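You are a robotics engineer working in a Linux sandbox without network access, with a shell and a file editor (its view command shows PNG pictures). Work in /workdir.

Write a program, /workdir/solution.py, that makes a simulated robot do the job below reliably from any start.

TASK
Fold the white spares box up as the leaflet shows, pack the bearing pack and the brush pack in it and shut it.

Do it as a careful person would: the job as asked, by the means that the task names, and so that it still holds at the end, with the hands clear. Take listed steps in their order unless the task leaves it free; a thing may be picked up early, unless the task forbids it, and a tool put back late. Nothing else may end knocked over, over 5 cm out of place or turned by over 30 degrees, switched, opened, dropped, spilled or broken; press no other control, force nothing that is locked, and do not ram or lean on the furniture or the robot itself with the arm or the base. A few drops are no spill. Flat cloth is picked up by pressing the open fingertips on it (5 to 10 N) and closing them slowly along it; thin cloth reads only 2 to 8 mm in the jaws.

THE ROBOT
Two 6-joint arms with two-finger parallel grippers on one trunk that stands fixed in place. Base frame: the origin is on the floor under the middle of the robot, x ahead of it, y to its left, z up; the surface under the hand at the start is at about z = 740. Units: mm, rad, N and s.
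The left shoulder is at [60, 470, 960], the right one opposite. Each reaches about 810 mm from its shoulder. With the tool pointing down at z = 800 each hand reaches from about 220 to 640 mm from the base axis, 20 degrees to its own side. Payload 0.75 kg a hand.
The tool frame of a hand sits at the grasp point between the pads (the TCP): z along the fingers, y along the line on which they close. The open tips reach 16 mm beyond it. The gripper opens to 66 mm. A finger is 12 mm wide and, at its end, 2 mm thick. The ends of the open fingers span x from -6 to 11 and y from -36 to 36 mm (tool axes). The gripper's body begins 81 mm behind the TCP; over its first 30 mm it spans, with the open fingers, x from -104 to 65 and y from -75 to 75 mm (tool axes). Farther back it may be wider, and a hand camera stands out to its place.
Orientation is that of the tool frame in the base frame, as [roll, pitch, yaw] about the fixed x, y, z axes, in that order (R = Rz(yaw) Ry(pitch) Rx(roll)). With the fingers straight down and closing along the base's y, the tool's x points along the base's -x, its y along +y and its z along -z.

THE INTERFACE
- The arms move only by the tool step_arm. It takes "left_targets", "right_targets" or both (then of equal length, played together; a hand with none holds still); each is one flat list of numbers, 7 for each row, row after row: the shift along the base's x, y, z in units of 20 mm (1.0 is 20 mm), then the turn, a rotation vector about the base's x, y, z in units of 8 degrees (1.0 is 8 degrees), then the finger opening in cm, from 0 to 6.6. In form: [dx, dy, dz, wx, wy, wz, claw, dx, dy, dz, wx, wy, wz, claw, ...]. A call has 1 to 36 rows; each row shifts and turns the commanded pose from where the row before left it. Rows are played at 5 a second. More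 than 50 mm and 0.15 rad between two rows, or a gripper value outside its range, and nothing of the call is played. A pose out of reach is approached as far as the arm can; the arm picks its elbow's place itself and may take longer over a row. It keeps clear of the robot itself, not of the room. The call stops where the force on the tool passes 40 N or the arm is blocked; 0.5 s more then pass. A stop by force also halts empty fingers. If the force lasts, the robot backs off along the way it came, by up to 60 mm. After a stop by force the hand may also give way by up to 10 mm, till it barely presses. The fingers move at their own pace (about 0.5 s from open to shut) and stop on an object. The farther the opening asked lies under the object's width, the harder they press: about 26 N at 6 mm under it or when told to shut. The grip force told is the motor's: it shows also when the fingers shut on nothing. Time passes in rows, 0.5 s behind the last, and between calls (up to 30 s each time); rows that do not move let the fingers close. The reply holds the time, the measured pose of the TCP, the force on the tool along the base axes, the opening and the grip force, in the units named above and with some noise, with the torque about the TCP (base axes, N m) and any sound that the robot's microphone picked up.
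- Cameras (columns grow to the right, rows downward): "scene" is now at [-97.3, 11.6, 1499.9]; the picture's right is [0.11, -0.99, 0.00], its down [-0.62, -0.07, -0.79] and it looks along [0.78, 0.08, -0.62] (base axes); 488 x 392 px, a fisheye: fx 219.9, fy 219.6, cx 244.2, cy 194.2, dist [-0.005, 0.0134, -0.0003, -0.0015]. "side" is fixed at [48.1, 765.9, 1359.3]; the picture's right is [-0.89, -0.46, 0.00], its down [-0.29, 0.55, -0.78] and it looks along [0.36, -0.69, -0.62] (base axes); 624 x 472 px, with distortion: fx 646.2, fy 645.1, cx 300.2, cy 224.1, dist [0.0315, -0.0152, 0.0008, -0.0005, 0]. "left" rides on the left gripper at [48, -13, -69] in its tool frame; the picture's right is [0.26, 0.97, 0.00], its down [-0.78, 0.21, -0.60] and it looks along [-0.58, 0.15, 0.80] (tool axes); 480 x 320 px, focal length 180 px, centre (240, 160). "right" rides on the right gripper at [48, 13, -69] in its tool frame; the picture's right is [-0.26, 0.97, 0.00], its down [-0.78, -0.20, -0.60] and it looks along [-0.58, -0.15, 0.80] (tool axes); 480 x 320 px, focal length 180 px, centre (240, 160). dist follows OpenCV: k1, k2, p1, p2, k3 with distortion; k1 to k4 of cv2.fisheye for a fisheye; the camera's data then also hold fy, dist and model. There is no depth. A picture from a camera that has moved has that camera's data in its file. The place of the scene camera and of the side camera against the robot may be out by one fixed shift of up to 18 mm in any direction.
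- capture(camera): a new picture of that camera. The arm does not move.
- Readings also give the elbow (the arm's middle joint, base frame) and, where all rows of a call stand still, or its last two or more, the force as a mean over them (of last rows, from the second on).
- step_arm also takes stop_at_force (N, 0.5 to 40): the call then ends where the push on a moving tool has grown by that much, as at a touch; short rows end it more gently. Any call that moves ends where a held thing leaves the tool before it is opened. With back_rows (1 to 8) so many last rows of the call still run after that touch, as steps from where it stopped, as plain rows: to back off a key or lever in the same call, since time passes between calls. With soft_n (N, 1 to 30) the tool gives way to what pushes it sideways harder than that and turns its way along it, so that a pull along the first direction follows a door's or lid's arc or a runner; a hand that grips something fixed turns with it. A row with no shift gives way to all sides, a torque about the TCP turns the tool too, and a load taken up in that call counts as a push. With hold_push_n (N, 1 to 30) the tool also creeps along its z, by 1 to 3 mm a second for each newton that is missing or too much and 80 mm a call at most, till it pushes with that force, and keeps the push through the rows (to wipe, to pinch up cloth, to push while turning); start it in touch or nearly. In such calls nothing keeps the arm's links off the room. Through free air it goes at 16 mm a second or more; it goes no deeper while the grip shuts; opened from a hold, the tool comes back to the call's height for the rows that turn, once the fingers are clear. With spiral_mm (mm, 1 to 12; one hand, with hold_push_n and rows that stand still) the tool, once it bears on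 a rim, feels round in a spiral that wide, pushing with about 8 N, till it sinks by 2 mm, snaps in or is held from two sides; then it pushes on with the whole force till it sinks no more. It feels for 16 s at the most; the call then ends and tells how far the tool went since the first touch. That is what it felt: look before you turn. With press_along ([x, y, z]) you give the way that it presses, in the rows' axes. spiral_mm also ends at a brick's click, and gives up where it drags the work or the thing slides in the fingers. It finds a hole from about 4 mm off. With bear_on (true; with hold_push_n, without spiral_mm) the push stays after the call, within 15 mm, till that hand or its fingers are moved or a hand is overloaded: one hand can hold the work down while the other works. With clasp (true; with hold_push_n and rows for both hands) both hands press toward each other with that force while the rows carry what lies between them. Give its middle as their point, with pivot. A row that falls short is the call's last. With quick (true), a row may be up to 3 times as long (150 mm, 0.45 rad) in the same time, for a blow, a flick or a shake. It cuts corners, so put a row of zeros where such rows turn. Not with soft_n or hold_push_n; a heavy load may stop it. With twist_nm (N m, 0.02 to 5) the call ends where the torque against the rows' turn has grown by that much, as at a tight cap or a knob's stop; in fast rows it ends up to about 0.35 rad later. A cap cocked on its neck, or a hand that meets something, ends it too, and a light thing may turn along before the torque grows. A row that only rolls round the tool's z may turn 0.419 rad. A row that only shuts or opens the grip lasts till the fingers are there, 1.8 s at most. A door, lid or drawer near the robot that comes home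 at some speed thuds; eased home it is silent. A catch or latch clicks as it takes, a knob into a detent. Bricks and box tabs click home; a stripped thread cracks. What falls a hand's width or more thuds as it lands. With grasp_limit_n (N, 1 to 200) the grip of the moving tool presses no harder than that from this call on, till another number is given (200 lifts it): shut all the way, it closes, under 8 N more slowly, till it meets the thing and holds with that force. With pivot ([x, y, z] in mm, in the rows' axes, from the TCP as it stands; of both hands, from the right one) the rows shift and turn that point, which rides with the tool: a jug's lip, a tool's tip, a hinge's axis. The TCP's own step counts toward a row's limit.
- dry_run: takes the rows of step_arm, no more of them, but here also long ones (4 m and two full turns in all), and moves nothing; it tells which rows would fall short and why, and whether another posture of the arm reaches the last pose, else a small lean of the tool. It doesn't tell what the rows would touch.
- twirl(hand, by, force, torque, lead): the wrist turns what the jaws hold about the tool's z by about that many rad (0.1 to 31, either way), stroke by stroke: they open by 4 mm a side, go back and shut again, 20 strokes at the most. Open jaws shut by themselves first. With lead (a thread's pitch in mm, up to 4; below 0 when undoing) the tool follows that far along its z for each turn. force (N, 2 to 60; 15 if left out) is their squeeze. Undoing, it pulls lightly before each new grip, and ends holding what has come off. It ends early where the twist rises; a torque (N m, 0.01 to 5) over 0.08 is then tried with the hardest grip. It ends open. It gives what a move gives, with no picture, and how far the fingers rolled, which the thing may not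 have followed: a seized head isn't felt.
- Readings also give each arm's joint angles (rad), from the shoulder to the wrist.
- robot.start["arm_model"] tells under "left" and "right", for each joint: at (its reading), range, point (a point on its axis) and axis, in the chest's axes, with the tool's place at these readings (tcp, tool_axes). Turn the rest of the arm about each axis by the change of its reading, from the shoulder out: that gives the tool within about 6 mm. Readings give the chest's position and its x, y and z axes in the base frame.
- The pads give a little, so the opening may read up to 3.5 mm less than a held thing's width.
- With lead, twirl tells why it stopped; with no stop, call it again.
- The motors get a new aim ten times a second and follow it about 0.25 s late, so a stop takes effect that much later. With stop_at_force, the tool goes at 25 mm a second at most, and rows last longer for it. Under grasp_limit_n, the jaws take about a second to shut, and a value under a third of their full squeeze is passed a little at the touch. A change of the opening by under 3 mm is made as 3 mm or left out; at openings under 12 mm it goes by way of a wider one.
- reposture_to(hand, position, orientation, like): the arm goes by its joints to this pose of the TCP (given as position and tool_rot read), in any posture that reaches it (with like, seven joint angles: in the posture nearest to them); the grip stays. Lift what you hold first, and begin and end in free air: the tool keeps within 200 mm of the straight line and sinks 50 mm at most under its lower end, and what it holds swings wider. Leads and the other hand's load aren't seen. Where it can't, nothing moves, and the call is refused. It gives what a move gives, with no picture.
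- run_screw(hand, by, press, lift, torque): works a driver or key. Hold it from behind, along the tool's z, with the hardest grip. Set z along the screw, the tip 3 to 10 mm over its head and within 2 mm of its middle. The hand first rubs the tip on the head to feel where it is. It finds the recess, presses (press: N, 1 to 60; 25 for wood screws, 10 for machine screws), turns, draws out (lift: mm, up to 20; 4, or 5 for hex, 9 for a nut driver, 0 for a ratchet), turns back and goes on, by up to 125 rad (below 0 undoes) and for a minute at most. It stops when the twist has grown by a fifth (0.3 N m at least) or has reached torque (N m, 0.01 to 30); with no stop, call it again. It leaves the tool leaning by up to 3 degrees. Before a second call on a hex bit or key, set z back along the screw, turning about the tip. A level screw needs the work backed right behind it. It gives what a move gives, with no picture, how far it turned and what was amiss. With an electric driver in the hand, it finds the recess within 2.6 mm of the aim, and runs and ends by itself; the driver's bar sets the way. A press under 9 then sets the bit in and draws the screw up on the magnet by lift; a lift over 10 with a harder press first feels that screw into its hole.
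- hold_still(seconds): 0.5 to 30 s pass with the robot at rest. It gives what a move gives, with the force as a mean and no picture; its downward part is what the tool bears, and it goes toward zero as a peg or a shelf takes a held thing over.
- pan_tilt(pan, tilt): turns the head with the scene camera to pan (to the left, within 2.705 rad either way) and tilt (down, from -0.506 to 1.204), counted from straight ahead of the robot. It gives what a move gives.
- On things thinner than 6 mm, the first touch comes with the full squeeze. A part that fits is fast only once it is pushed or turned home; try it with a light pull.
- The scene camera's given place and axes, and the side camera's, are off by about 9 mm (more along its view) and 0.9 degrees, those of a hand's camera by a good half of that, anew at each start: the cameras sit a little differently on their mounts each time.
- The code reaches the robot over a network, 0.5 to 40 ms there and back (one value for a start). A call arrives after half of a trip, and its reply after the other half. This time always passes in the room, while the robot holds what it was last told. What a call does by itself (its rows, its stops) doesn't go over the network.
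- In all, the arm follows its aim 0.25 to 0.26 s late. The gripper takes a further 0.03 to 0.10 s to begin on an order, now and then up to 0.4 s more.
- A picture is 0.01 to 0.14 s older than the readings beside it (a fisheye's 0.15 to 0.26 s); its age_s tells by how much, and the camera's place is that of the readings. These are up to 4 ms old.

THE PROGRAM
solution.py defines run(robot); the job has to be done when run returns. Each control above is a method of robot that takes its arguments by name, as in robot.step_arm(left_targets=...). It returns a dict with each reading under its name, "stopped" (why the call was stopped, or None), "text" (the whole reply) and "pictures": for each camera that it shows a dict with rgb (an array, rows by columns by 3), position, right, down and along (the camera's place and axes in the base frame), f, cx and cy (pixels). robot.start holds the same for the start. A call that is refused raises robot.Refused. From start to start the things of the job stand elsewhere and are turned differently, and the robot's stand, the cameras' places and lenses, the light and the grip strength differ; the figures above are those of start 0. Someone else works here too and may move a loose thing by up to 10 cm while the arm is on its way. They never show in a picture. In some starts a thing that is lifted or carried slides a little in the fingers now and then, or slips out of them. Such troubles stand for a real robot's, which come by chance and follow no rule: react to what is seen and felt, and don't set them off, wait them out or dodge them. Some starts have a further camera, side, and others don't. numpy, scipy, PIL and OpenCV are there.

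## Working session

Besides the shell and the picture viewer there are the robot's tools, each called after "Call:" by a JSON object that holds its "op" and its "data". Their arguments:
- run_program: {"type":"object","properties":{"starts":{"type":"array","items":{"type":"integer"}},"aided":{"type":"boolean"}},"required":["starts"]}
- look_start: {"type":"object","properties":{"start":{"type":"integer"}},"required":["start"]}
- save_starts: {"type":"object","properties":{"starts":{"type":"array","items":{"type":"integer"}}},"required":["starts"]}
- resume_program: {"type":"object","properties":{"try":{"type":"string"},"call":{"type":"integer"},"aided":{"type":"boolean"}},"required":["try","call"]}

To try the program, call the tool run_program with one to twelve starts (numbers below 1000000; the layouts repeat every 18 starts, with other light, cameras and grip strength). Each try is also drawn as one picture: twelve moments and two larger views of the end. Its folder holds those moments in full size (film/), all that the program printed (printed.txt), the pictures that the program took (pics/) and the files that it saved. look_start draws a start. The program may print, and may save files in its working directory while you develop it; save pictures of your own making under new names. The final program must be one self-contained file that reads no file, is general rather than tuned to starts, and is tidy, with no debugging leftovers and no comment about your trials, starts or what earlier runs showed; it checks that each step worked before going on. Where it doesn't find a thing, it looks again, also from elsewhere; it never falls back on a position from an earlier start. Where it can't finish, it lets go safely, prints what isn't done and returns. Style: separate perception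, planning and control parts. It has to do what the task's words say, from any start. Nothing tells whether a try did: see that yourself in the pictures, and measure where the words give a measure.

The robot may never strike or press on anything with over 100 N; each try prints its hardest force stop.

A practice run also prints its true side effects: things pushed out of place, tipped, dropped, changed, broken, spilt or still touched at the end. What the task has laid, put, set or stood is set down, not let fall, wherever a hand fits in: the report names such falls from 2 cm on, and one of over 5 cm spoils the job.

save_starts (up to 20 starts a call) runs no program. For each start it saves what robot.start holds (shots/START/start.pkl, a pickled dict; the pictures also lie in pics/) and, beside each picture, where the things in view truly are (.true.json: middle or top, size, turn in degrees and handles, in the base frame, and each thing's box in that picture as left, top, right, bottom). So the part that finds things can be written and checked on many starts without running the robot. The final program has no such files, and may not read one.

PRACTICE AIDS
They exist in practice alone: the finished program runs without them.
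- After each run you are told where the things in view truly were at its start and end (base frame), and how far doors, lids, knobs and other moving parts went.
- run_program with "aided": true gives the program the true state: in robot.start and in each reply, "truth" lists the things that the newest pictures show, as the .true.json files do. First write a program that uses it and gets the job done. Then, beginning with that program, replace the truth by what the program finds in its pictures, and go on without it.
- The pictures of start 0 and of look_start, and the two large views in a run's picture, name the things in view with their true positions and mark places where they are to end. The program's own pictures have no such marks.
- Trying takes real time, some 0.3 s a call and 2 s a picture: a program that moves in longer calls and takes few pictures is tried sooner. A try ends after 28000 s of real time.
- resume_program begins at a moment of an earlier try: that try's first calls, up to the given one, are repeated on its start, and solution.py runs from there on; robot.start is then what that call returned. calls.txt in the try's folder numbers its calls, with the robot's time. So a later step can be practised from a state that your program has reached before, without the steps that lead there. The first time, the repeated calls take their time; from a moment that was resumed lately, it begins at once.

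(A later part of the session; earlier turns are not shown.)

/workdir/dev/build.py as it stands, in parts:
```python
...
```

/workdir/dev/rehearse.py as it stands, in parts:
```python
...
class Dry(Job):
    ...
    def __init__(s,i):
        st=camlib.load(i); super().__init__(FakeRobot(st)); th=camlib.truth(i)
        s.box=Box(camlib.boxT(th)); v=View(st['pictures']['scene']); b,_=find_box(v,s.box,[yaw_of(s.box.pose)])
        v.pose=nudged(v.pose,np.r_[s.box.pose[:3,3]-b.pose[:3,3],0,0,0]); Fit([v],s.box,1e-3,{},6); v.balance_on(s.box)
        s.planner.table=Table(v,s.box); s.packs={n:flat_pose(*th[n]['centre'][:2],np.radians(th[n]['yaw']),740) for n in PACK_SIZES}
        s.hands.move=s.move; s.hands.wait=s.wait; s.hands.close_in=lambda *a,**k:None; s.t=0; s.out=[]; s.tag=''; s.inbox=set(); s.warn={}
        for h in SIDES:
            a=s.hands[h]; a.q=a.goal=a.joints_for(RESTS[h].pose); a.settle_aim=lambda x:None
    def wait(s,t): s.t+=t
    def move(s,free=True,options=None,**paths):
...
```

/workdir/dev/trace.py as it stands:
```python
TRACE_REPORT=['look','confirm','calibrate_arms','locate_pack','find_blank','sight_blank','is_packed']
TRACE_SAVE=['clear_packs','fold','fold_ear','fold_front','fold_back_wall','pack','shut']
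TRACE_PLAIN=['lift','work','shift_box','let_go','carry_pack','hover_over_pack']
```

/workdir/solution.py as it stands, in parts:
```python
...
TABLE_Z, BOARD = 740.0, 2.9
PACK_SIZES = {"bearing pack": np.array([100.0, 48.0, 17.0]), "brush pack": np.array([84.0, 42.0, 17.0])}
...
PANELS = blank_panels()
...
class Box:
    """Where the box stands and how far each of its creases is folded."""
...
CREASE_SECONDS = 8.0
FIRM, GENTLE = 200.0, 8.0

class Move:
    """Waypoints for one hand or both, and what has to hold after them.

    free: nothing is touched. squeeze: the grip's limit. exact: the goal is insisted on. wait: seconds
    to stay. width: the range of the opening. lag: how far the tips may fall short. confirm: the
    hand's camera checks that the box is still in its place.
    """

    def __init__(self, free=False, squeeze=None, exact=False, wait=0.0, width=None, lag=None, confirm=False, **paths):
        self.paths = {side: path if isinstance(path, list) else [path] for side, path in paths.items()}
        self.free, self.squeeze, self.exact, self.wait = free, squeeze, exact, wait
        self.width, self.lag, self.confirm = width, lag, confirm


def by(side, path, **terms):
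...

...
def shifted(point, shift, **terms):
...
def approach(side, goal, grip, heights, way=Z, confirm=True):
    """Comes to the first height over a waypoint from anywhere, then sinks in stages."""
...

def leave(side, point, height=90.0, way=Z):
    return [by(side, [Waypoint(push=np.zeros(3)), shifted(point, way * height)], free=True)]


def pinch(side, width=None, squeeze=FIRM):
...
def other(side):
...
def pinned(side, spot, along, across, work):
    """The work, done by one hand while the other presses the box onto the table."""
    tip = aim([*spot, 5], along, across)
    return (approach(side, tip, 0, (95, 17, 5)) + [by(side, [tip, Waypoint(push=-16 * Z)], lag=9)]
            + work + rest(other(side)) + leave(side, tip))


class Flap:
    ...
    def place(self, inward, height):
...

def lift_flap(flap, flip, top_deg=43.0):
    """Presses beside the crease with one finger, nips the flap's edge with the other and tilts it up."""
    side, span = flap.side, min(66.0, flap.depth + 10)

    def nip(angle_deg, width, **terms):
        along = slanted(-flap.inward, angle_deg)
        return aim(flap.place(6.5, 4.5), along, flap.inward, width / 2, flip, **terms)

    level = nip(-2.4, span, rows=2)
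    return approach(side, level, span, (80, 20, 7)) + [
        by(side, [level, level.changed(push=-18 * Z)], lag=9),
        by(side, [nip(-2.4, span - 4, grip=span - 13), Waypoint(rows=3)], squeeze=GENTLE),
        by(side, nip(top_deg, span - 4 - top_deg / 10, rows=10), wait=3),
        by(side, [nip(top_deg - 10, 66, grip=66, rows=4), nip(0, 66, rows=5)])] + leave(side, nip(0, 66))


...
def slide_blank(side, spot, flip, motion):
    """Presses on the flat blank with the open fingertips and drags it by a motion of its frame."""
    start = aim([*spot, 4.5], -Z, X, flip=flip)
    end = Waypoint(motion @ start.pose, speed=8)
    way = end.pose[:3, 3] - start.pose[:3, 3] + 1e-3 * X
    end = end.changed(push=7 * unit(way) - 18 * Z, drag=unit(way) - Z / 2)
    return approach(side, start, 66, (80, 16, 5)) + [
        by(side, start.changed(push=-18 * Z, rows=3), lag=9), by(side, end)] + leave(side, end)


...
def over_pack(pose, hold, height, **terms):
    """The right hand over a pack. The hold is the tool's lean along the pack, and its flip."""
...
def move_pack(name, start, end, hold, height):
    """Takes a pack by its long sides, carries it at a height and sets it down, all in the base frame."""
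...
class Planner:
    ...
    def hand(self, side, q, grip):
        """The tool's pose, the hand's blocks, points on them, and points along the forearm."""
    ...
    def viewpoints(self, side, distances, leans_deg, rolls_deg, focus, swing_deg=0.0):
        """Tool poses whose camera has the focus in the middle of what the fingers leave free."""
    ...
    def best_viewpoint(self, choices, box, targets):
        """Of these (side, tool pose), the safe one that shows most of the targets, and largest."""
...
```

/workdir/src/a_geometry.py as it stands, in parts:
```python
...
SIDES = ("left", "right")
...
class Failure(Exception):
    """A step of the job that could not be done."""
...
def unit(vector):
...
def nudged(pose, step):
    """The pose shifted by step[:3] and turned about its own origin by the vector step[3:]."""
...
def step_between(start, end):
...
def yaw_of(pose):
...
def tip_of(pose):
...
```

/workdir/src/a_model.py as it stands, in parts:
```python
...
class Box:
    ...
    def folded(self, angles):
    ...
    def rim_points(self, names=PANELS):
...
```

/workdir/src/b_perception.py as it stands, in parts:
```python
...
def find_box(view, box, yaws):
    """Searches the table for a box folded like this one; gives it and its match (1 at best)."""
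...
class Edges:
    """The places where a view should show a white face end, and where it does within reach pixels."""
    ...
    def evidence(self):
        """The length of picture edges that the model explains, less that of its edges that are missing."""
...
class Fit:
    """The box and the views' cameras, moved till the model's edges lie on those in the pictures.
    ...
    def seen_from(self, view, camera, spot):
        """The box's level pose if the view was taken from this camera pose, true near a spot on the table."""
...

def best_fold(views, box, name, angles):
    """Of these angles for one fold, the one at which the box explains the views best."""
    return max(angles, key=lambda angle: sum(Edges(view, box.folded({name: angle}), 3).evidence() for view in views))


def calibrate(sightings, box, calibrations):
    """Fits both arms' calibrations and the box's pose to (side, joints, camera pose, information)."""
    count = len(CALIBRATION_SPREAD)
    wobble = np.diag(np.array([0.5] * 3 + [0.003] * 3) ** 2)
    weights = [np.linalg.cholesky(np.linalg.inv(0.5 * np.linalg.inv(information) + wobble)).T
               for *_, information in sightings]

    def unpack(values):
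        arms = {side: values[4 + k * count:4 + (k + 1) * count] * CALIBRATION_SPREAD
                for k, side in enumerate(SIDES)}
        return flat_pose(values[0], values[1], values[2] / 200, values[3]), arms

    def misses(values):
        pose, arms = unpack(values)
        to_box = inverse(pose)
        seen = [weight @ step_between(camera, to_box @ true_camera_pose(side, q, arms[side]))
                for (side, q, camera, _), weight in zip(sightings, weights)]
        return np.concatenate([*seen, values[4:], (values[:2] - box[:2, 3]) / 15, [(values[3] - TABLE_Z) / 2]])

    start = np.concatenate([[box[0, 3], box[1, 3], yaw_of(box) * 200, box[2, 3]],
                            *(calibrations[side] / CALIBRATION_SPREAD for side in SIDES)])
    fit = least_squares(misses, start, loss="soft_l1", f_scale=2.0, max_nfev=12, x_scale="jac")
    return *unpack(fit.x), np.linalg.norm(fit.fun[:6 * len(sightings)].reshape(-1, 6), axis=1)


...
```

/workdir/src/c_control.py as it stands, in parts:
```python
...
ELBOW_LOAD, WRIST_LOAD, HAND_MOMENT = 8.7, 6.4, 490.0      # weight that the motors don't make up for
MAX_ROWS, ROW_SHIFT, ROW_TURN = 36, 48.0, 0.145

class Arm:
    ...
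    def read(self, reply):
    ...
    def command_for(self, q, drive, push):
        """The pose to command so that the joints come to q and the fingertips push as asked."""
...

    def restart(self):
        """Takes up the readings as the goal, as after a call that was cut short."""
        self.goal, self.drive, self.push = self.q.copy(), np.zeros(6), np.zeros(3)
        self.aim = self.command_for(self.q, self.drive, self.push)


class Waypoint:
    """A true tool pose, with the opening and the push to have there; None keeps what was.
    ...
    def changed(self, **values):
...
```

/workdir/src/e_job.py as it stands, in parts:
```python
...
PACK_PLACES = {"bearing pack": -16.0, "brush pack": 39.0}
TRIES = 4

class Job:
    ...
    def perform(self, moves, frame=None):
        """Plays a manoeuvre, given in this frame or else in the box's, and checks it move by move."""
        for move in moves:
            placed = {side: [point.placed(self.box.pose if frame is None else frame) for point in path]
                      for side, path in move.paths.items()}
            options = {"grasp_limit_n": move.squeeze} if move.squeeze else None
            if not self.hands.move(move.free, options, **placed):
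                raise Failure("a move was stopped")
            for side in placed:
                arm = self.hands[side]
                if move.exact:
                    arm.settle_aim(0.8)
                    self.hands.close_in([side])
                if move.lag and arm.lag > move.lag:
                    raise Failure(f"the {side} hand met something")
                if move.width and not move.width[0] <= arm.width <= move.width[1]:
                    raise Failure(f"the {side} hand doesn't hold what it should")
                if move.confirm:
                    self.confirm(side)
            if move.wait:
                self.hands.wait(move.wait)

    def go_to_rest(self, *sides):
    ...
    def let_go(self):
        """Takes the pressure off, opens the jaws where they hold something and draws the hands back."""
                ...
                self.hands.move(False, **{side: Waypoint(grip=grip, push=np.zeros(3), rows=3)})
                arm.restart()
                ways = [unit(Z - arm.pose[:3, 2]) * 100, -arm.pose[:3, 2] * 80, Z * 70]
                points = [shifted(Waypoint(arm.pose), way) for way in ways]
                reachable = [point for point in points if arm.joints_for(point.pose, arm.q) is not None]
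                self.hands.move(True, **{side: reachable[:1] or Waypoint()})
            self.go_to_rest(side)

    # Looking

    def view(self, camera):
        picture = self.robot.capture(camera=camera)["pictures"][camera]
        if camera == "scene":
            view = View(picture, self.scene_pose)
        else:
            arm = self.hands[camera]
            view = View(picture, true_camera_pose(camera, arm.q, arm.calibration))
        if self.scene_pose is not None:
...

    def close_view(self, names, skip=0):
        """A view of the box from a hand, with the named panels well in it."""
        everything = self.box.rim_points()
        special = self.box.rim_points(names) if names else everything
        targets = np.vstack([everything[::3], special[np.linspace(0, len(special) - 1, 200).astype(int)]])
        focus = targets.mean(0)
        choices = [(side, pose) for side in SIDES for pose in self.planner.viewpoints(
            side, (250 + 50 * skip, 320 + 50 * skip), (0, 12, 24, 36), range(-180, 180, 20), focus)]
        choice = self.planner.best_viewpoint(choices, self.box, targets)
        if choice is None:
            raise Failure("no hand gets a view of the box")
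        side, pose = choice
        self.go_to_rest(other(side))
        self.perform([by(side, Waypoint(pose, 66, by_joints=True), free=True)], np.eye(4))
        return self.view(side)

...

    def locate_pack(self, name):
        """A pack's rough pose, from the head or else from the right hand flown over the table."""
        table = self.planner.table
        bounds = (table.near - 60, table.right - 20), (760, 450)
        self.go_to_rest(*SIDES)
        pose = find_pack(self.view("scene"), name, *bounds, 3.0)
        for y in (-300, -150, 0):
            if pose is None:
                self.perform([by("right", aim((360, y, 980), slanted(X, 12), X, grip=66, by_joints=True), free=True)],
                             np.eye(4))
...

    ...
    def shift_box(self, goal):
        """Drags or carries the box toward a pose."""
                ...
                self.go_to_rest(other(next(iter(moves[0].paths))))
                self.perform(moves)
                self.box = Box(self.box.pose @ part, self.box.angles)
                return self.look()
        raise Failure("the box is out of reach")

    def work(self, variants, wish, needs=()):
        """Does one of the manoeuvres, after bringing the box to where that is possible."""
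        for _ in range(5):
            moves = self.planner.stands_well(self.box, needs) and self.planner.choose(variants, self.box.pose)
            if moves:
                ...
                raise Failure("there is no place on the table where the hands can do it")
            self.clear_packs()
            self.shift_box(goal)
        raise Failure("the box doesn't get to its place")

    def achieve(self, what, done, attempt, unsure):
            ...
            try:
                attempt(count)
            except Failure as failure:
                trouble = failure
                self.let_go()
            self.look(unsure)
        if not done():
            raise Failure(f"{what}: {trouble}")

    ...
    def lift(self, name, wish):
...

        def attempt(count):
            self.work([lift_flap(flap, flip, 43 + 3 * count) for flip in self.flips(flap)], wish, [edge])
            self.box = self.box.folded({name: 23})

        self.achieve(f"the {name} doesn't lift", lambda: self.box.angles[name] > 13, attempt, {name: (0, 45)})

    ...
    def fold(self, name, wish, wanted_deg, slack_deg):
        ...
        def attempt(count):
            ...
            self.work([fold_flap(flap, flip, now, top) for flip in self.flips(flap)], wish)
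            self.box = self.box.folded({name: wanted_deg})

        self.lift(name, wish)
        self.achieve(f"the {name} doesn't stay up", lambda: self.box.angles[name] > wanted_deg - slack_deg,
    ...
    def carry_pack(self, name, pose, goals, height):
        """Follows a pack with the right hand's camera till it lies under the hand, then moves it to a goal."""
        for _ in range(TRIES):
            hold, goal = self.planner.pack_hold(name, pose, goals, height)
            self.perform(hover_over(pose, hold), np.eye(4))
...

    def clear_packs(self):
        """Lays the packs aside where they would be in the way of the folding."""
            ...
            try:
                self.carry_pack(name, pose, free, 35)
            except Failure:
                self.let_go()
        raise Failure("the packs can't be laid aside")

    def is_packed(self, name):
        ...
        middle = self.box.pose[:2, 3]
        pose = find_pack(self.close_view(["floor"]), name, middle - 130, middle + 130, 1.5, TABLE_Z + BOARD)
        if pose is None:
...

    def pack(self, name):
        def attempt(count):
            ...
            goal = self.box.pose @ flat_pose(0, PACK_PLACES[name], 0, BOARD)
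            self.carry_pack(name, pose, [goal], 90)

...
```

```bash
cd /workdir && python - <<'E'
p='src/b_perception.py'; s=open(p).read()
i=s.index("def best_fold"); j=s.index("def calibrate")
s=s[:i]+'''def best_fold(views, box, name, low, high):
    """The angle of one fold at which the box explains the views best, and its lead over other angles."""
    angles = np.arange(low, high + 1, 3.0)
    scores = np.array([sum(Edges(view, box.folded({name: angle}), 3).evidence() for view in views) for angle in angles])
    scores -= np.minimum(np.abs(angles - box.angles[name]) / 4, 6)
    best = angles[scores.argmax()]
    return best, scores.max() - scores[np.abs(angles - best) > 10].max()


'''+s[j:]
open(p,'w').write(s)

p='src/c_control.py'; s=open(p).read()
s=s.replace('''    def restart(self):''','''    def trim_push(self):
        """Corrects the believed command by how much harder the hand presses than it is meant to."""
        way = unit(self.push)
        felt = way * (-self.force @ way - FRICTION_PUSH)
        self.aim = nudged(self.aim, step_between(*(self.command_for(self.goal, self.drive, push) for push in (self.push, felt))))

    def restart(self):''')
s=s.replace("MAX_ROWS, ROW_SHIFT","FRICTION_PUSH = 6.0      # what the joints' friction adds to the reading of a push\nMAX_ROWS, ROW_SHIFT")
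open(p,'w').write(s)

p='src/d_planning.py'; s=open(p).read()
s=s.replace("FIRM, GENTLE = 200.0, 8.0","FIRM, GENTLE = 200.0, 9.0")
s=s.replace("hand's camera checks that the box is still in its place.","hand's camera checks that the box is still in its place. trim: the push is checked by its reading.")
s=s.replace("lag=None, confirm=False, **paths):","lag=None, confirm=False,\n                 trim=False, **paths):").replace("self.width, self.lag, self.confirm = width, lag, confirm","self.width, self.lag, self.confirm, self.trim = width, lag, confirm, trim")
s=s.replace('''def leave(''','''def press_down(side, point, force):
    return [by(side, [point, Waypoint(push=-force / 2 * Z)], lag=9, trim=True),
            by(side, Waypoint(push=-force * Z, rows=2), trim=True)]


def leave(''')
s=s.replace("+ [by(side, [tip, Waypoint(push=-16 * Z)], lag=9)]\n            + work","+ press_down(side, tip, 16)\n            + work")
s=s.replace('''    level = nip(-2.4, span, rows=2)
    return approach(side, level, span, (80, 20, 7)) + [
        by(side, [level, level.changed(push=-18 * Z)], lag=9),
        by(side, [nip(-2.4, span - 4, grip=span - 13), Waypoint(rows=3)], squeeze=GENTLE),
        by(side, nip(top_deg, span - 4 - top_deg / 10, rows=10), wait=3),
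''','''    level = nip(tilt_deg, span, rows=2)
    return approach(side, level, span, (80, 20, 7)) + press_down(side, level, 18) + [
        by(side, [nip(tilt_deg, span - 4, grip=span - 14, drag=-Z), Waypoint(rows=3)], squeeze=GENTLE),
        by(side, nip(tilt_deg + 4, span - 4, rows=8)),
        by(side, nip(top_deg, span - 4 - top_deg / 10, rows=10), wait=3),
''').replace("def lift_flap(flap, flip, top_deg=43.0):","def lift_flap(flap, flip, tilt_deg, top_deg=45.0):")
s=s.replace('''push=7 * unit(way) - 18 * Z, drag=unit(way) - Z / 2)
    return approach(side, start, 66, (80, 16, 5)) + [
        by(side, start.changed(push=-18 * Z, rows=3), lag=9), by(side, end)] + leave(side, end)''','''push=5 * unit(way) - 12 * Z, drag=unit(way) - Z / 2)
    return approach(side, start, 66, (80, 16, 5)) + press_down(side, start, 12) + [by(side, end)] + leave(side, end)''')
open(p,'w').write(s)

p='src/e_job.py'; s=open(p).read()
s=s.replace('''                if move.confirm:''','''                if move.trim:
                    arm.trim_push()
                if move.confirm:''')
i=s.index("    def close_view"); j=s.index("    def locate_pack")
s=s[:i]+'''    def close_view(self, names, sides=SIDES, distances=(250, 320)):
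        """A view of the box from one of these hands, with the named panels well in it, and that hand."""
        everything = self.box.rim_points()
        special = self.box.rim_points(names) if names else everything
        targets = np.vstack([everything[::3], special[np.linspace(0, len(special) - 1, 200).astype(int)]])
        choices = [(side, pose) for side in sides for pose in self.planner.viewpoints(
            side, distances, (0, 12, 24, 36), range(-180, 180, 20), targets.mean(0))]
        choice = self.planner.best_viewpoint(choices, self.box, targets)
        if choice is None:
            raise Failure("no hand gets a view of the box")
        side, pose = choice
        self.go_to_rest(other(side))
        self.perform([by(side, Waypoint(pose, 66, by_joints=True), free=True)], np.eye(4))
        return self.view(side), side

    def fit_box(self, views, unsure, place_spread):
        """Fits the box to the views; unsure gives a range for each fold that may lie anywhere in it.

        Gives the fit, and how clearly the least clear of those folds is seen.
        """
        spreads = {name: 2.5 for name, angle in self.box.angles.items() if angle}
        spreads.update(dict.fromkeys(unsure, 4.0))
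        box, lead = self.box, np.inf
        for _ in range(2):
            box, lead = Box(Fit(views, box, place_spread, spreads, 0.4 * len(views)).box.pose, box.angles), np.inf
            before = box
            for name, limits in unsure.items():
                angle, own_lead = best_fold(views, box, name, *limits)
                box, lead = box.folded({name: angle}), min(lead, own_lead)
            if all(abs(box.angles[name] - before.angles[name]) < 10 for name in unsure):
                break
        return Fit(views, box, 4, spreads, 0.4 * len(views)), lead

    def look(self, unsure=None):
        """Brings the box's place and folds up to date; searches the table if it isn't where it was."""
        unsure = unsure or {}
        for attempt in range(3):
            if attempt:
                self.go_to_rest(*SIDES)
                view = self.view("scene")
                self.box = find_box(view, self.box, yaw_of(self.box.pose) + np.radians(np.arange(-48, 49, 4)))[0]
                self.box = Box(self.fit_box([view], unsure, 8)[0].box.pose, self.box.angles)
            view, side = self.close_view(list(unsure), distances=(250 + 40 * attempt, 320 + 40 * attempt))
            fit, lead = self.fit_box([view], unsure, 12)
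            if fit.agreeing > fit.opposing and (lead < 20 or not fit.good):
                self.box = Box(fit.box.pose, self.box.angles)
                fit, lead = self.fit_box([view, self.close_view(list(unsure), [other(side)])[0]], unsure, 5)
            if fit.good:
                self.box = fit.box
                return
        raise Failure("the box can't be made out")

    def confirm(self, side):
        """Checks from a hovering hand that the box is still in its place, and corrects that place."""
        view, spreads = self.view(side), {name: 1.5 for name, angle in self.box.angles.items() if angle}
        camera = view.pose
        fit = Fit([view], self.box, 2.5, spreads, 0.7)
        if fit.opposing > 15 and fit.opposing > fit.agreeing:
            raise Failure("the box isn't where it was")
        if fit.good and self.hands[side].grip > 20:
            spot = np.r_[tip_of(self.hands[side].pose)[:2], TABLE_Z]
            self.box = Box(fit.seen_from(view, camera, spot), self.box.angles)

'''+s[j:]
s=s.replace('self.close_view(["floor"])','self.close_view(["floor"])[0]')
s=s.replace('''            self.clear_packs()
            self.shift_box(goal)
''','''            self.clear_packs()
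            self.shift_box(goal)
            self.look()
''')
s=s.replace('''                self.perform(moves)
                self.box = Box(self.box.pose @ part, self.box.angles)
                return self.look()
''','''                if self.try_to(lambda: self.perform(moves)) is None:
                    self.box = Box(self.box.pose @ part, self.box.angles)
                return
''')
s=s.replace('''    # Looking
''','''    def try_to(self, action):
        """Runs an action; where it fails, lets go and gives the reason."""
        try:
            action()
        except Failure as failure:
            self.let_go()
            return failure
        return None

    # Looking
''')
s=s.replace('''            try:
                attempt(count)
            except Failure as failure:
                trouble = failure
                self.let_go()
''','''            trouble = self.try_to(lambda: attempt(count)) or trouble
''')
s=s.replace('''            try:
                self.carry_pack(name, pose, free, 35)
            except Failure:
                self.let_go()
''','''            self.try_to(lambda: self.carry_pack(name, pose, free, 25))
''')
s=s.replace("for _ in range(5):\n            moves","for _ in range(TRIES):\n            moves").replace("TRIES = 4","NIP_TILTS = (-2.8, -1.8, -3.8, -2.8, -1.0, -4.6)\nTRIES = 6")
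s=s.replace("lift_flap(flap, flip, 43 + 3 * count)","lift_flap(flap, flip, NIP_TILTS[count])").replace("self.box.angles[name] > 13","self.box.angles[name] > 12")
s=s.replace('''            self.box = self.box.folded({name: wanted_deg})

        self.lift(name, wish)''','''            ears = {ear: -7 for ear, panel in PANELS.items() if panel.parent == name}
            self.box = self.box.folded({name: wanted_deg, **ears})

        self.lift(name, wish)''')
open(p,'w').write(s)
p='dev/rehearse.py'; s=open(p).read()
s=s.replace("a.settle_aim=lambda x:None","a.settle_aim=lambda x:None; a.trim_push=lambda:None")
open(p,'w').write(s)
E
grep -n "def move_pack" -A12 src/d_planning.py; python dev/rehearse.py 0
```

```text
333:def move_pack(name, start, end, hold, height):
334-    """Takes a pack by its long sides, carries it at a height and sets it down, all in the base frame."""
335-    width = PACK_SIZES[name][1]
336-    held = (width - 5, width + 3)
337-    grasp, release = over_pack(start, hold, 7), over_pack(end, hold, 6.5)
338-    return approach("right", grasp, 66, (100, 28, 0))[1:] + pinch("right", held) + [
339-        by("right", shifted(grasp, height * Z, speed=20), free=True, width=held),
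340-        by("right", shifted(release, height * Z, speed=25), free=True, width=held),
341-        by("right", shifted(release, 20 * Z, speed=20), free=True, width=held, lag=9),
342-        by("right", release.changed(speed=7)), by("right", Waypoint(grip=width + 7, rows=2))] + leave("right", release, 110)
343-
344-
345-# ------------------------------------------------------------------------------------------------
0 (426.0,119.0,740.0,-10.1) near 244.0 right -500.0 far 612.0 sim 904s cpu 5s be(0, 1)(320.0,-370.0,740.0,0.0) br(0, 1)(460.0,-370.0,740.0,0.0) [I^>400,-30,0] [RB>400,30,0] [K>392,-130,0] [B>385,-30,0] be(0, 1)(385.0,-46.0,742.9,0.0) br(8, 1)(385.0,9.0,742.9,0.0)
     
```

```bash
cd /workdir && python - <<'E'
p='src/d_planning.py'; s=open(p).read()
i=s.index("def move_pack"); j=s.index("# ------",i)
s=s[:i]+'''def move_pack(name, start, end, hold, height):
    """Takes a pack by its long sides, carries it low, lifts it to a height near its end and sets it down."""
    width = PACK_SIZES[name][1]
    held = (width - 5, width + 3)
    grasp, release = over_pack(start, hold, 7), over_pack(end, hold, 6.5)
    way = step_between(grasp.pose, release.pose)
    near = Waypoint(nudged(grasp.pose, way * max(1 - 200 / np.linalg.norm(way[:3]), 0)))
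    return approach("right", grasp, 66, (100, 28, 0))[1:] + pinch("right", held) + [
        by("right", shifted(grasp, LOW_CARRY * Z, speed=15), free=True, width=held),
        by("right", [shifted(near, LOW_CARRY * Z), shifted(near, height * Z), shifted(release, height * Z)],
           free=True, width=held),
        by("right", shifted(release, 20 * Z, speed=20), free=True, width=held, lag=9),
        by("right", release.changed(speed=7)), by("right", Waypoint(grip=width + 7, rows=2))] + leave("right", release, 110)


'''+s[j:]
s=s.replace("FIRM, GENTLE = 200.0, 9.0","FIRM, GENTLE = 200.0, 9.0\nLOW_CARRY, HIGH_CARRY = 30.0, 75.0")
open(p,'w').write(s)
p='src/e_job.py'; s=open(p).read()
s=s.replace("free, 25))","free, LOW_CARRY))").replace("[goal], 90)","[goal], HIGH_CARRY)")
open(p,'w').write(s)
E
python dev/rehearse.py 0 && python dev/build.py dev
```

```text
0 (426.0,119.0,740.0,-10.1) near 244.0 right -500.0 far 612.0 sim 903s cpu 5s be(0, 1)(320.0,-370.0,740.0,0.0) br(0, 1)(460.0,-370.0,740.0,0.0) [I^>400,-30,0] [RB>400,30,0] [K>392,-130,0] [B>385,-30,0] be(0, 1)(385.0,-46.0,742.9,0.0) br(8, 1)(385.0,9.0,742.9,0.0)
     
```

Call:
{"op": "run_program", "data": {"starts": [0,7,12,3], "aided": true}}

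```text
start 0: the program ran to its end; ended at 912 s after 482 calls; force stops 0; side effects: none; picture: runs/045_start0/film.png
truly, at the start (base frame, mm): white spares box middle [426.0, 119.0, 741.0], turned -10.0 degrees; bearing pack middle [370.0, -135.0, 748.0], turned -9.0 degrees; white spares box inside top [427.0, 121.0, 743.0], turned -10.0 degrees; brush pack middle [488.0, -161.0, 748.0], turned -16.0 degrees; white spares box left side middle [319.0, 138.0, 741.0], turned to -0.0 degrees (shut 90.0, open 0.0); white spares box back wall middle [445.0, 227.0, 741.0], turned to -0.0 degrees (shut 90.0, open 0.0); white spares box left back ear middle [338.0, 244.0, 741.0], turned to 0.0 degrees (shut 90.0, open 0.0); white spares box front wall middle [407.0, 11.0, 741.0], turned to -0.0 degrees (shut 90.0, open 0.0); white spares box left front ear middle [300.0, 32.0, 741.0], turned to -0.0 degrees (shut 90.0, open 0.0); white spares box right side middle [534.0, 100.0, 741.0], turned to -0.0 degrees (shut 90.0, open 0.0); white spares box right back ear middle [552.0, 206.0, 741.0], turned to 0.0 degrees (shut 90.0, open 0.0); white spares box lid middle [463.0, 329.0, 741.0], turned to 0.0 degrees (shut 90.0, open 0.0); white spares box left lid wing middle [367.0, 349.0, 741.0], turned to 0.0 degrees (shut 90.0, open 0.0); white spares box wall top middle [402.0, -19.0, 741.0], turned to -0.0 degrees (shut 90.0, open 0.0); white spares box inner wall middle [396.0, -49.0, 741.0], turned to -0.0 degrees (shut 90.0, open 0.0); white spares box right front ear middle [515.0, -6.0, 741.0], turned to -0.0 degrees (shut 90.0, open 0.0)
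truly, at the end (base frame, mm): white spares box middle [406.0, -129.0, 741.0], turned 1.0 degrees; bearing pack middle [324.0, -371.0, 748.0], turned 0.0 degrees; white spares box inside top [406.0, -127.0, 743.0], turned 1.0 degrees; brush pack middle [465.0, -370.0, 748.0], turned 0.0 degrees; white spares box wall top middle [407.0, -207.0, 797.0], turned to 87.0 degrees (shut 90.0, open 0.0); white spares box left front ear middle [355.0, -208.0, 769.0], turned to 89.6 degrees (shut 90.0, open 0.0); white spares box front wall middle [407.0, -211.0, 769.0], turned to 89.5 degrees (shut 90.0, open 0.0); white spares box inner wall middle [407.0, -203.0, 770.0], turned to 92.3 degrees (shut 90.0, open 0.0); white spares box right front ear middle [460.0, -207.0, 769.0], turned to 89.6 degrees (shut 90.0, open 0.0); white spares box lid flap middle [404.0, 170.0, 762.0], turned to 65.9 degrees (shut 90.0, open 0.0); white spares box left side middle [325.0, -129.0, 769.0], turned to 90.4 degrees (shut 90.0, open 0.0); white spares box left lid wing middle [329.0, 87.0, 763.0], turned to 93.9 degrees (shut 90.0, open 0.0); white spares box right side middle [488.0, -128.0, 769.0], turned to 89.0 degrees (shut 90.0, open 0.0); white spares box lid middle [405.0, 85.0, 741.0], turned to -0.0 degrees (shut 90.0, open 0.0); white spares box left back ear middle [354.0, -51.0, 769.0], turned to 90.4 degrees (shut 90.0, open 0.0); white spares box right back ear middle [458.0, -51.0, 769.0], turned to 91.1 degrees (shut 90.0, open 0.0)
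truly, parts that move: white spares box left side turns from 90 (shut) to 0 (open) degrees: -0 at the start, -0 to 143.3 on the way, 90.4 at the end; white spares box back wall turns from 90 (shut) to 0 (open) degrees: -0 at the start, -1.6 to 0.4 on the way, 0 at the end; white spares box left back ear turns from 90 (shut) to 0 (open) degrees: 0 at the start, -19.3 to 152.8 on the way, 90.4 at the end; white spares box front wall turns from 90 (shut) to 0 (open) degrees: -0 at the start, -0.2 to 90.5 on the way, 89.5 at the end; white spares box left front ear turns from 90 (shut) to 0 (open) degrees: -0 at the start, -19.4 to 148.4 on the way, 89.6 at the end; white spares box right side turns from 90 (shut) to 0 (open) degrees: -0 at the start, -0 to 137.6 on the way, 89 at the end; white spares box right back ear turns from 90 (shut) to 0 (open) degrees: 0 at the start, -5.9 to 154.1 on the way, 91.1 at the end; white spares box lid turns from 90 (shut) to 0 (open) degrees: 0 at the start, -0.5 to 0.3 on the way, -0 at the end
Not done: folding the box, packing the bearing pack, packing the brush pack, shutting the box (the right lid wing doesn't lift: the box isn't where it was).

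start 7: the program ran to its end; ended at 871 s after 444 calls; force stops 0; side effects: none; picture: runs/045_start7/film.png
truly, at the start (base frame, mm): white spares box middle [476.0, 82.0, 741.0], turned 12.0 degrees; bearing pack middle [326.0, -228.0, 748.0], turned 3.0 degrees; white spares box inside top [475.0, 83.0, 743.0], turned 12.0 degrees; brush pack middle [459.0, -205.0, 748.0], turned 6.0 degrees; white spares box left front ear middle [392.0, -46.0, 741.0], turned to -0.0 degrees (shut 90.0, open 0.0); white spares box left back ear middle [346.0, 164.0, 741.0], turned to 0.0 degrees (shut 90.0, open 0.0); white spares box inner wall middle [512.0, -85.0, 741.0], turned to -0.0 degrees (shut 90.0, open 0.0); white spares box left side middle [369.0, 59.0, 741.0], turned to -0.0 degrees (shut 90.0, open 0.0); white spares box wall top middle [506.0, -55.0, 741.0], turned to -0.0 degrees (shut 90.0, open 0.0); white spares box front wall middle [499.0, -25.0, 741.0], turned to -0.0 degrees (shut 90.0, open 0.0); white spares box left lid wing middle [334.0, 273.0, 741.0], turned to 0.0 degrees (shut 90.0, open 0.0); white spares box back wall middle [453.0, 189.0, 741.0], turned to -0.0 degrees (shut 90.0, open 0.0); white spares box lid middle [430.0, 290.0, 741.0], turned to 0.0 degrees (shut 90.0, open 0.0); white spares box right front ear middle [605.0, 0.0, 741.0], turned to -0.0 degrees (shut 90.0, open 0.0); white spares box right back ear middle [559.0, 210.0, 741.0], turned to 0.0 degrees (shut 90.0, open 0.0); white spares box right side middle [582.0, 105.0, 741.0], turned to -0.0 degrees (shut 90.0, open 0.0)
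truly, at the end (base frame, mm): white spares box middle [396.0, 28.0, 741.0], turned 1.0 degrees; bearing pack middle [318.0, -373.0, 748.0], turned -1.0 degrees; white spares box inside top [396.0, 29.0, 743.0], turned 1.0 degrees; brush pack middle [456.0, -374.0, 748.0], turned -1.0 degrees; white spares box lid flap middle [391.0, 340.0, 742.0], turned to 0.0 degrees (shut 90.0, open 0.0); white spares box left lid wing middle [294.0, 243.0, 742.0], turned to 0.4 degrees (shut 90.0, open 0.0); white spares box lid middle [392.0, 241.0, 742.0], turned to -0.1 degrees (shut 90.0, open 0.0); white spares box right lid wing middle [491.0, 246.0, 742.0], turned to 0.1 degrees (shut 90.0, open 0.0); white spares box left back ear middle [340.0, 105.0, 771.0], turned to 88.9 degrees (shut 90.0, open 0.0); white spares box back wall middle [394.0, 137.0, 742.0], turned to 0.1 degrees (shut 90.0, open 0.0); white spares box inner wall middle [398.0, -113.0, 783.0], turned to 79.7 degrees (shut 90.0, open 0.0); white spares box wall top middle [398.0, -111.0, 755.0], turned to -0.5 degrees (shut 90.0, open 0.0); white spares box right back ear middle [450.0, 106.0, 772.0], turned to 91.1 degrees (shut 90.0, open 0.0); white spares box left front ear middle [342.0, -53.0, 771.0], turned to 87.8 degrees (shut 90.0, open 0.0); white spares box front wall middle [397.0, -81.0, 748.0], turned to 13.8 degrees (shut 90.0, open 0.0); white spares box left side middle [312.0, 26.0, 769.0], turned to 85.5 degrees (shut 90.0, open 0.0)
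truly, parts that move: white spares box left front ear turns from 90 (shut) to 0 (open) degrees: -0 at the start, -18.9 to 149.4 on the way, 87.8 at the end; white spares box left back ear turns from 90 (shut) to 0 (open) degrees: 0 at the start, -18.9 to 150.5 on the way, 88.9 at the end; white spares box inner wall turns from 90 (shut) to 0 (open) degrees: -0 at the start, -0 to 154.9 on the way, 79.7 at the end; white spares box left side turns from 90 (shut) to 0 (open) degrees: -0 at the start, -0 to 143.1 on the way, 85.5 at the end; white spares box wall top turns from 90 (shut) to 0 (open) degrees: -0 at the start, -2.9 to 12.1 on the way, -0.5 at the end; white spares box front wall turns from 90 (shut) to 0 (open) degrees: -0 at the start, -0.2 to 80.7 on the way, 13.8 at the end; white spares box left lid wing turns from 90 (shut) to 0 (open) degrees: 0 at the start, 0 to 0.5 on the way, 0.4 at the end; white spares box back wall turns from 90 (shut) to 0 (open) degrees: -0 at the start, -1.5 to 0.3 on the way, 0.1 at the end
Not done: folding the box, packing the bearing pack, packing the brush pack, shutting the box (the front wall doesn't lock: the right hand doesn't hold what it should).

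start 12: the program ran to its end; ended at 873 s after 446 calls; force stops 0; side effects: none; picture: runs/045_start12/film.png
truly, at the start (base frame, mm): white spares box middle [424.0, 135.0, 741.0], turned 27.0 degrees; bearing pack middle [322.0, -236.0, 748.0], turned -19.0 degrees; white spares box inside top [423.0, 137.0, 743.0], turned 27.0 degrees; brush pack middle [319.0, -84.0, 748.0], turned -12.0 degrees; white spares box left front ear middle [375.0, -10.0, 741.0], turned to -0.0 degrees (shut 90.0, open 0.0); white spares box left side middle [327.0, 86.0, 741.0], turned to -0.0 degrees (shut 90.0, open 0.0); white spares box left back ear middle [279.0, 182.0, 741.0], turned to 0.0 degrees (shut 90.0, open 0.0); white spares box back wall middle [375.0, 233.0, 741.0], turned to -0.0 degrees (shut 90.0, open 0.0); white spares box inner wall middle [501.0, -17.0, 741.0], turned to -0.0 degrees (shut 90.0, open 0.0); white spares box wall top middle [487.0, 10.0, 741.0], turned to -0.0 degrees (shut 90.0, open 0.0); white spares box left lid wing middle [239.0, 285.0, 741.0], turned to 0.0 degrees (shut 90.0, open 0.0); white spares box front wall middle [473.0, 37.0, 741.0], turned to -0.0 degrees (shut 90.0, open 0.0); white spares box lid middle [329.0, 326.0, 741.0], turned to 0.0 degrees (shut 90.0, open 0.0); white spares box right side middle [522.0, 184.0, 741.0], turned to -0.0 degrees (shut 90.0, open 0.0); white spares box right back ear middle [473.0, 280.0, 741.0], turned to 0.0 degrees (shut 90.0, open 0.0); white spares box right front ear middle [570.0, 88.0, 741.0], turned to -0.0 degrees (shut 90.0, open 0.0)
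truly, at the end (base frame, mm): white spares box middle [410.0, 35.0, 741.0], turned 3.0 degrees; bearing pack middle [465.0, -370.0, 748.0], turned 0.0 degrees; white spares box inside top [410.0, 37.0, 743.0], turned 3.0 degrees; brush pack middle [317.0, -370.0, 748.0], turned -10.0 degrees; white spares box lid flap middle [392.0, 347.0, 742.0], turned to 0.0 degrees (shut 90.0, open 0.0); white spares box left lid wing middle [299.0, 246.0, 742.0], turned to 0.4 degrees (shut 90.0, open 0.0); white spares box lid middle [398.0, 248.0, 742.0], turned to -0.1 degrees (shut 90.0, open 0.0); white spares box right lid wing middle [496.0, 257.0, 742.0], turned to 0.1 degrees (shut 90.0, open 0.0); white spares box left back ear middle [351.0, 112.0, 772.0], turned to 86.9 degrees (shut 90.0, open 0.0); white spares box back wall middle [404.0, 144.0, 742.0], turned to 0.1 degrees (shut 90.0, open 0.0); white spares box wall top middle [418.0, -92.0, 778.0], turned to 3.4 degrees (shut 90.0, open 0.0); white spares box inner wall middle [417.0, -76.0, 800.0], turned to 91.1 degrees (shut 90.0, open 0.0); white spares box right back ear middle [460.0, 116.0, 772.0], turned to 90.4 degrees (shut 90.0, open 0.0); white spares box left front ear middle [360.0, -46.0, 772.0], turned to 88.9 degrees (shut 90.0, open 0.0); white spares box front wall middle [416.0, -68.0, 759.0], turned to 38.5 degrees (shut 90.0, open 0.0); white spares box left side middle [326.0, 30.0, 769.0], turned to 84.9 degrees (shut 90.0, open 0.0)
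truly, parts that move: white spares box left front ear turns from 90 (shut) to 0 (open) degrees: -0 at the start, -16.2 to 150.1 on the way, 88.9 at the end; white spares box left side turns from 90 (shut) to 0 (open) degrees: -0 at the start, -0 to 142.2 on the way, 84.9 at the end; white spares box left back ear turns from 90 (shut) to 0 (open) degrees: 0 at the start, -16.2 to 147.7 on the way, 86.9 at the end; white spares box back wall turns from 90 (shut) to 0 (open) degrees: -0 at the start, -1.5 to 0.6 on the way, 0.1 at the end; white spares box inner wall turns from 90 (shut) to 0 (open) degrees: -0 at the start, -0 to 154.3 on the way, 91.1 at the end; white spares box wall top turns from 90 (shut) to 0 (open) degrees: -0 at the start, -0.8 to 13.8 on the way, 3.4 at the end; white spares box left lid wing turns from 90 (shut) to 0 (open) degrees: 0 at the start, 0 to 0.5 on the way, 0.4 at the end; white spares box front wall turns from 90 (shut) to 0 (open) degrees: -0 at the start, -0.2 to 86.6 on the way, 38.5 at the end
Not done: folding the box, packing the bearing pack, packing the brush pack, shutting the box (the front wall doesn't lock: the right hand doesn't hold what it should).

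start 3: the program ran to its end; ended at 849 s after 453 calls; force stops 0; side effects: none; picture: runs/045_start3/film.png
truly, at the start (base frame, mm): white spares box middle [428.0, 100.0, 741.0], turned -8.0 degrees; bearing pack middle [387.0, -228.0, 748.0], turned 28.0 degrees; white spares box inside top [428.0, 102.0, 743.0], turned -8.0 degrees; brush pack middle [562.0, -166.0, 748.0], turned -1.0 degrees; white spares box inner wall middle [405.0, -69.0, 741.0], turned to -0.0 degrees (shut 90.0, open 0.0); white spares box wall top middle [409.0, -39.0, 741.0], turned to -0.0 degrees (shut 90.0, open 0.0); white spares box front wall middle [413.0, -8.0, 741.0], turned to -0.0 degrees (shut 90.0, open 0.0); white spares box left side middle [320.0, 115.0, 741.0], turned to -0.0 degrees (shut 90.0, open 0.0); white spares box left front ear middle [305.0, 9.0, 741.0], turned to -0.0 degrees (shut 90.0, open 0.0); white spares box right front ear middle [521.0, -21.0, 741.0], turned to -0.0 degrees (shut 90.0, open 0.0); white spares box left back ear middle [334.0, 222.0, 741.0], turned to 0.0 degrees (shut 90.0, open 0.0); white spares box back wall middle [443.0, 209.0, 741.0], turned to -0.0 degrees (shut 90.0, open 0.0); white spares box left lid wing middle [360.0, 328.0, 741.0], turned to 0.0 degrees (shut 90.0, open 0.0); white spares box right side middle [536.0, 85.0, 741.0], turned to -0.0 degrees (shut 90.0, open 0.0); white spares box lid middle [457.0, 312.0, 741.0], turned to 0.0 degrees (shut 90.0, open 0.0); white spares box right back ear middle [550.0, 192.0, 741.0], turned to 0.0 degrees (shut 90.0, open 0.0)
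truly, at the end (base frame, mm): white spares box middle [408.0, 18.0, 741.0], turned -3.0 degrees; bearing pack middle [353.0, -372.0, 748.0], turned -1.0 degrees; white spares box inside top [408.0, 19.0, 743.0], turned -3.0 degrees; brush pack middle [492.0, -372.0, 748.0], turned -1.0 degrees; white spares box lid flap middle [423.0, 330.0, 741.0], turned to 0.0 degrees (shut 90.0, open 0.0); white spares box left lid wing middle [320.0, 239.0, 742.0], turned to 1.1 degrees (shut 90.0, open 0.0); white spares box lid middle [418.0, 231.0, 742.0], turned to -0.1 degrees (shut 90.0, open 0.0); white spares box right lid wing middle [517.0, 229.0, 742.0], turned to 0.1 degrees (shut 90.0, open 0.0); white spares box wall top middle [402.0, -99.0, 788.0], turned to 13.8 degrees (shut 90.0, open 0.0); white spares box left back ear middle [357.0, 98.0, 772.0], turned to 90.3 degrees (shut 90.0, open 0.0); white spares box inner wall middle [403.0, -79.0, 808.0], turned to 75.4 degrees (shut 90.0, open 0.0); white spares box back wall middle [413.0, 127.0, 742.0], turned to 0.1 degrees (shut 90.0, open 0.0); white spares box front wall middle [403.0, -81.0, 763.0], turned to 52.0 degrees (shut 90.0, open 0.0); white spares box left front ear middle [349.0, -58.0, 772.0], turned to 88.6 degrees (shut 90.0, open 0.0); white spares box right back ear middle [468.0, 92.0, 773.0], turned to 91.6 degrees (shut 90.0, open 0.0); white spares box right front ear middle [460.0, -64.0, 773.0], turned to 88.5 degrees (shut 90.0, open 0.0)
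truly, parts that move: white spares box inner wall turns from 90 (shut) to 0 (open) degrees: -0 at the start, -0 to 128.9 on the way, 75.4 at the end; white spares box wall top turns from 90 (shut) to 0 (open) degrees: -0 at the start, -8.2 to 29.9 on the way, 13.8 at the end; white spares box front wall turns from 90 (shut) to 0 (open) degrees: -0 at the start, -0.2 to 90.7 on the way, 52 at the end; white spares box left side turns from 90 (shut) to 0 (open) degrees: -0 at the start, -0 to 142.6 on the way, 84 at the end; white spares box left front ear turns from 90 (shut) to 0 (open) degrees: -0 at the start, -17.2 to 149.6 on the way, 88.6 at the end; white spares box right front ear turns from 90 (shut) to 0 (open) degrees: -0 at the start, -7.6 to 149.6 on the way, 88.5 at the end; white spares box left back ear turns from 90 (shut) to 0 (open) degrees: 0 at the start, -17.1 to 154.3 on the way, 90.3 at the end; white spares box back wall turns from 90 (shut) to 0 (open) degrees: -0 at the start, -1.4 to 0.8 on the way, 0.1 at the end
Not done: folding the box, packing the bearing pack, packing the brush pack, shutting the box (the front wall doesn't lock: the right hand doesn't hold what it should).
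```

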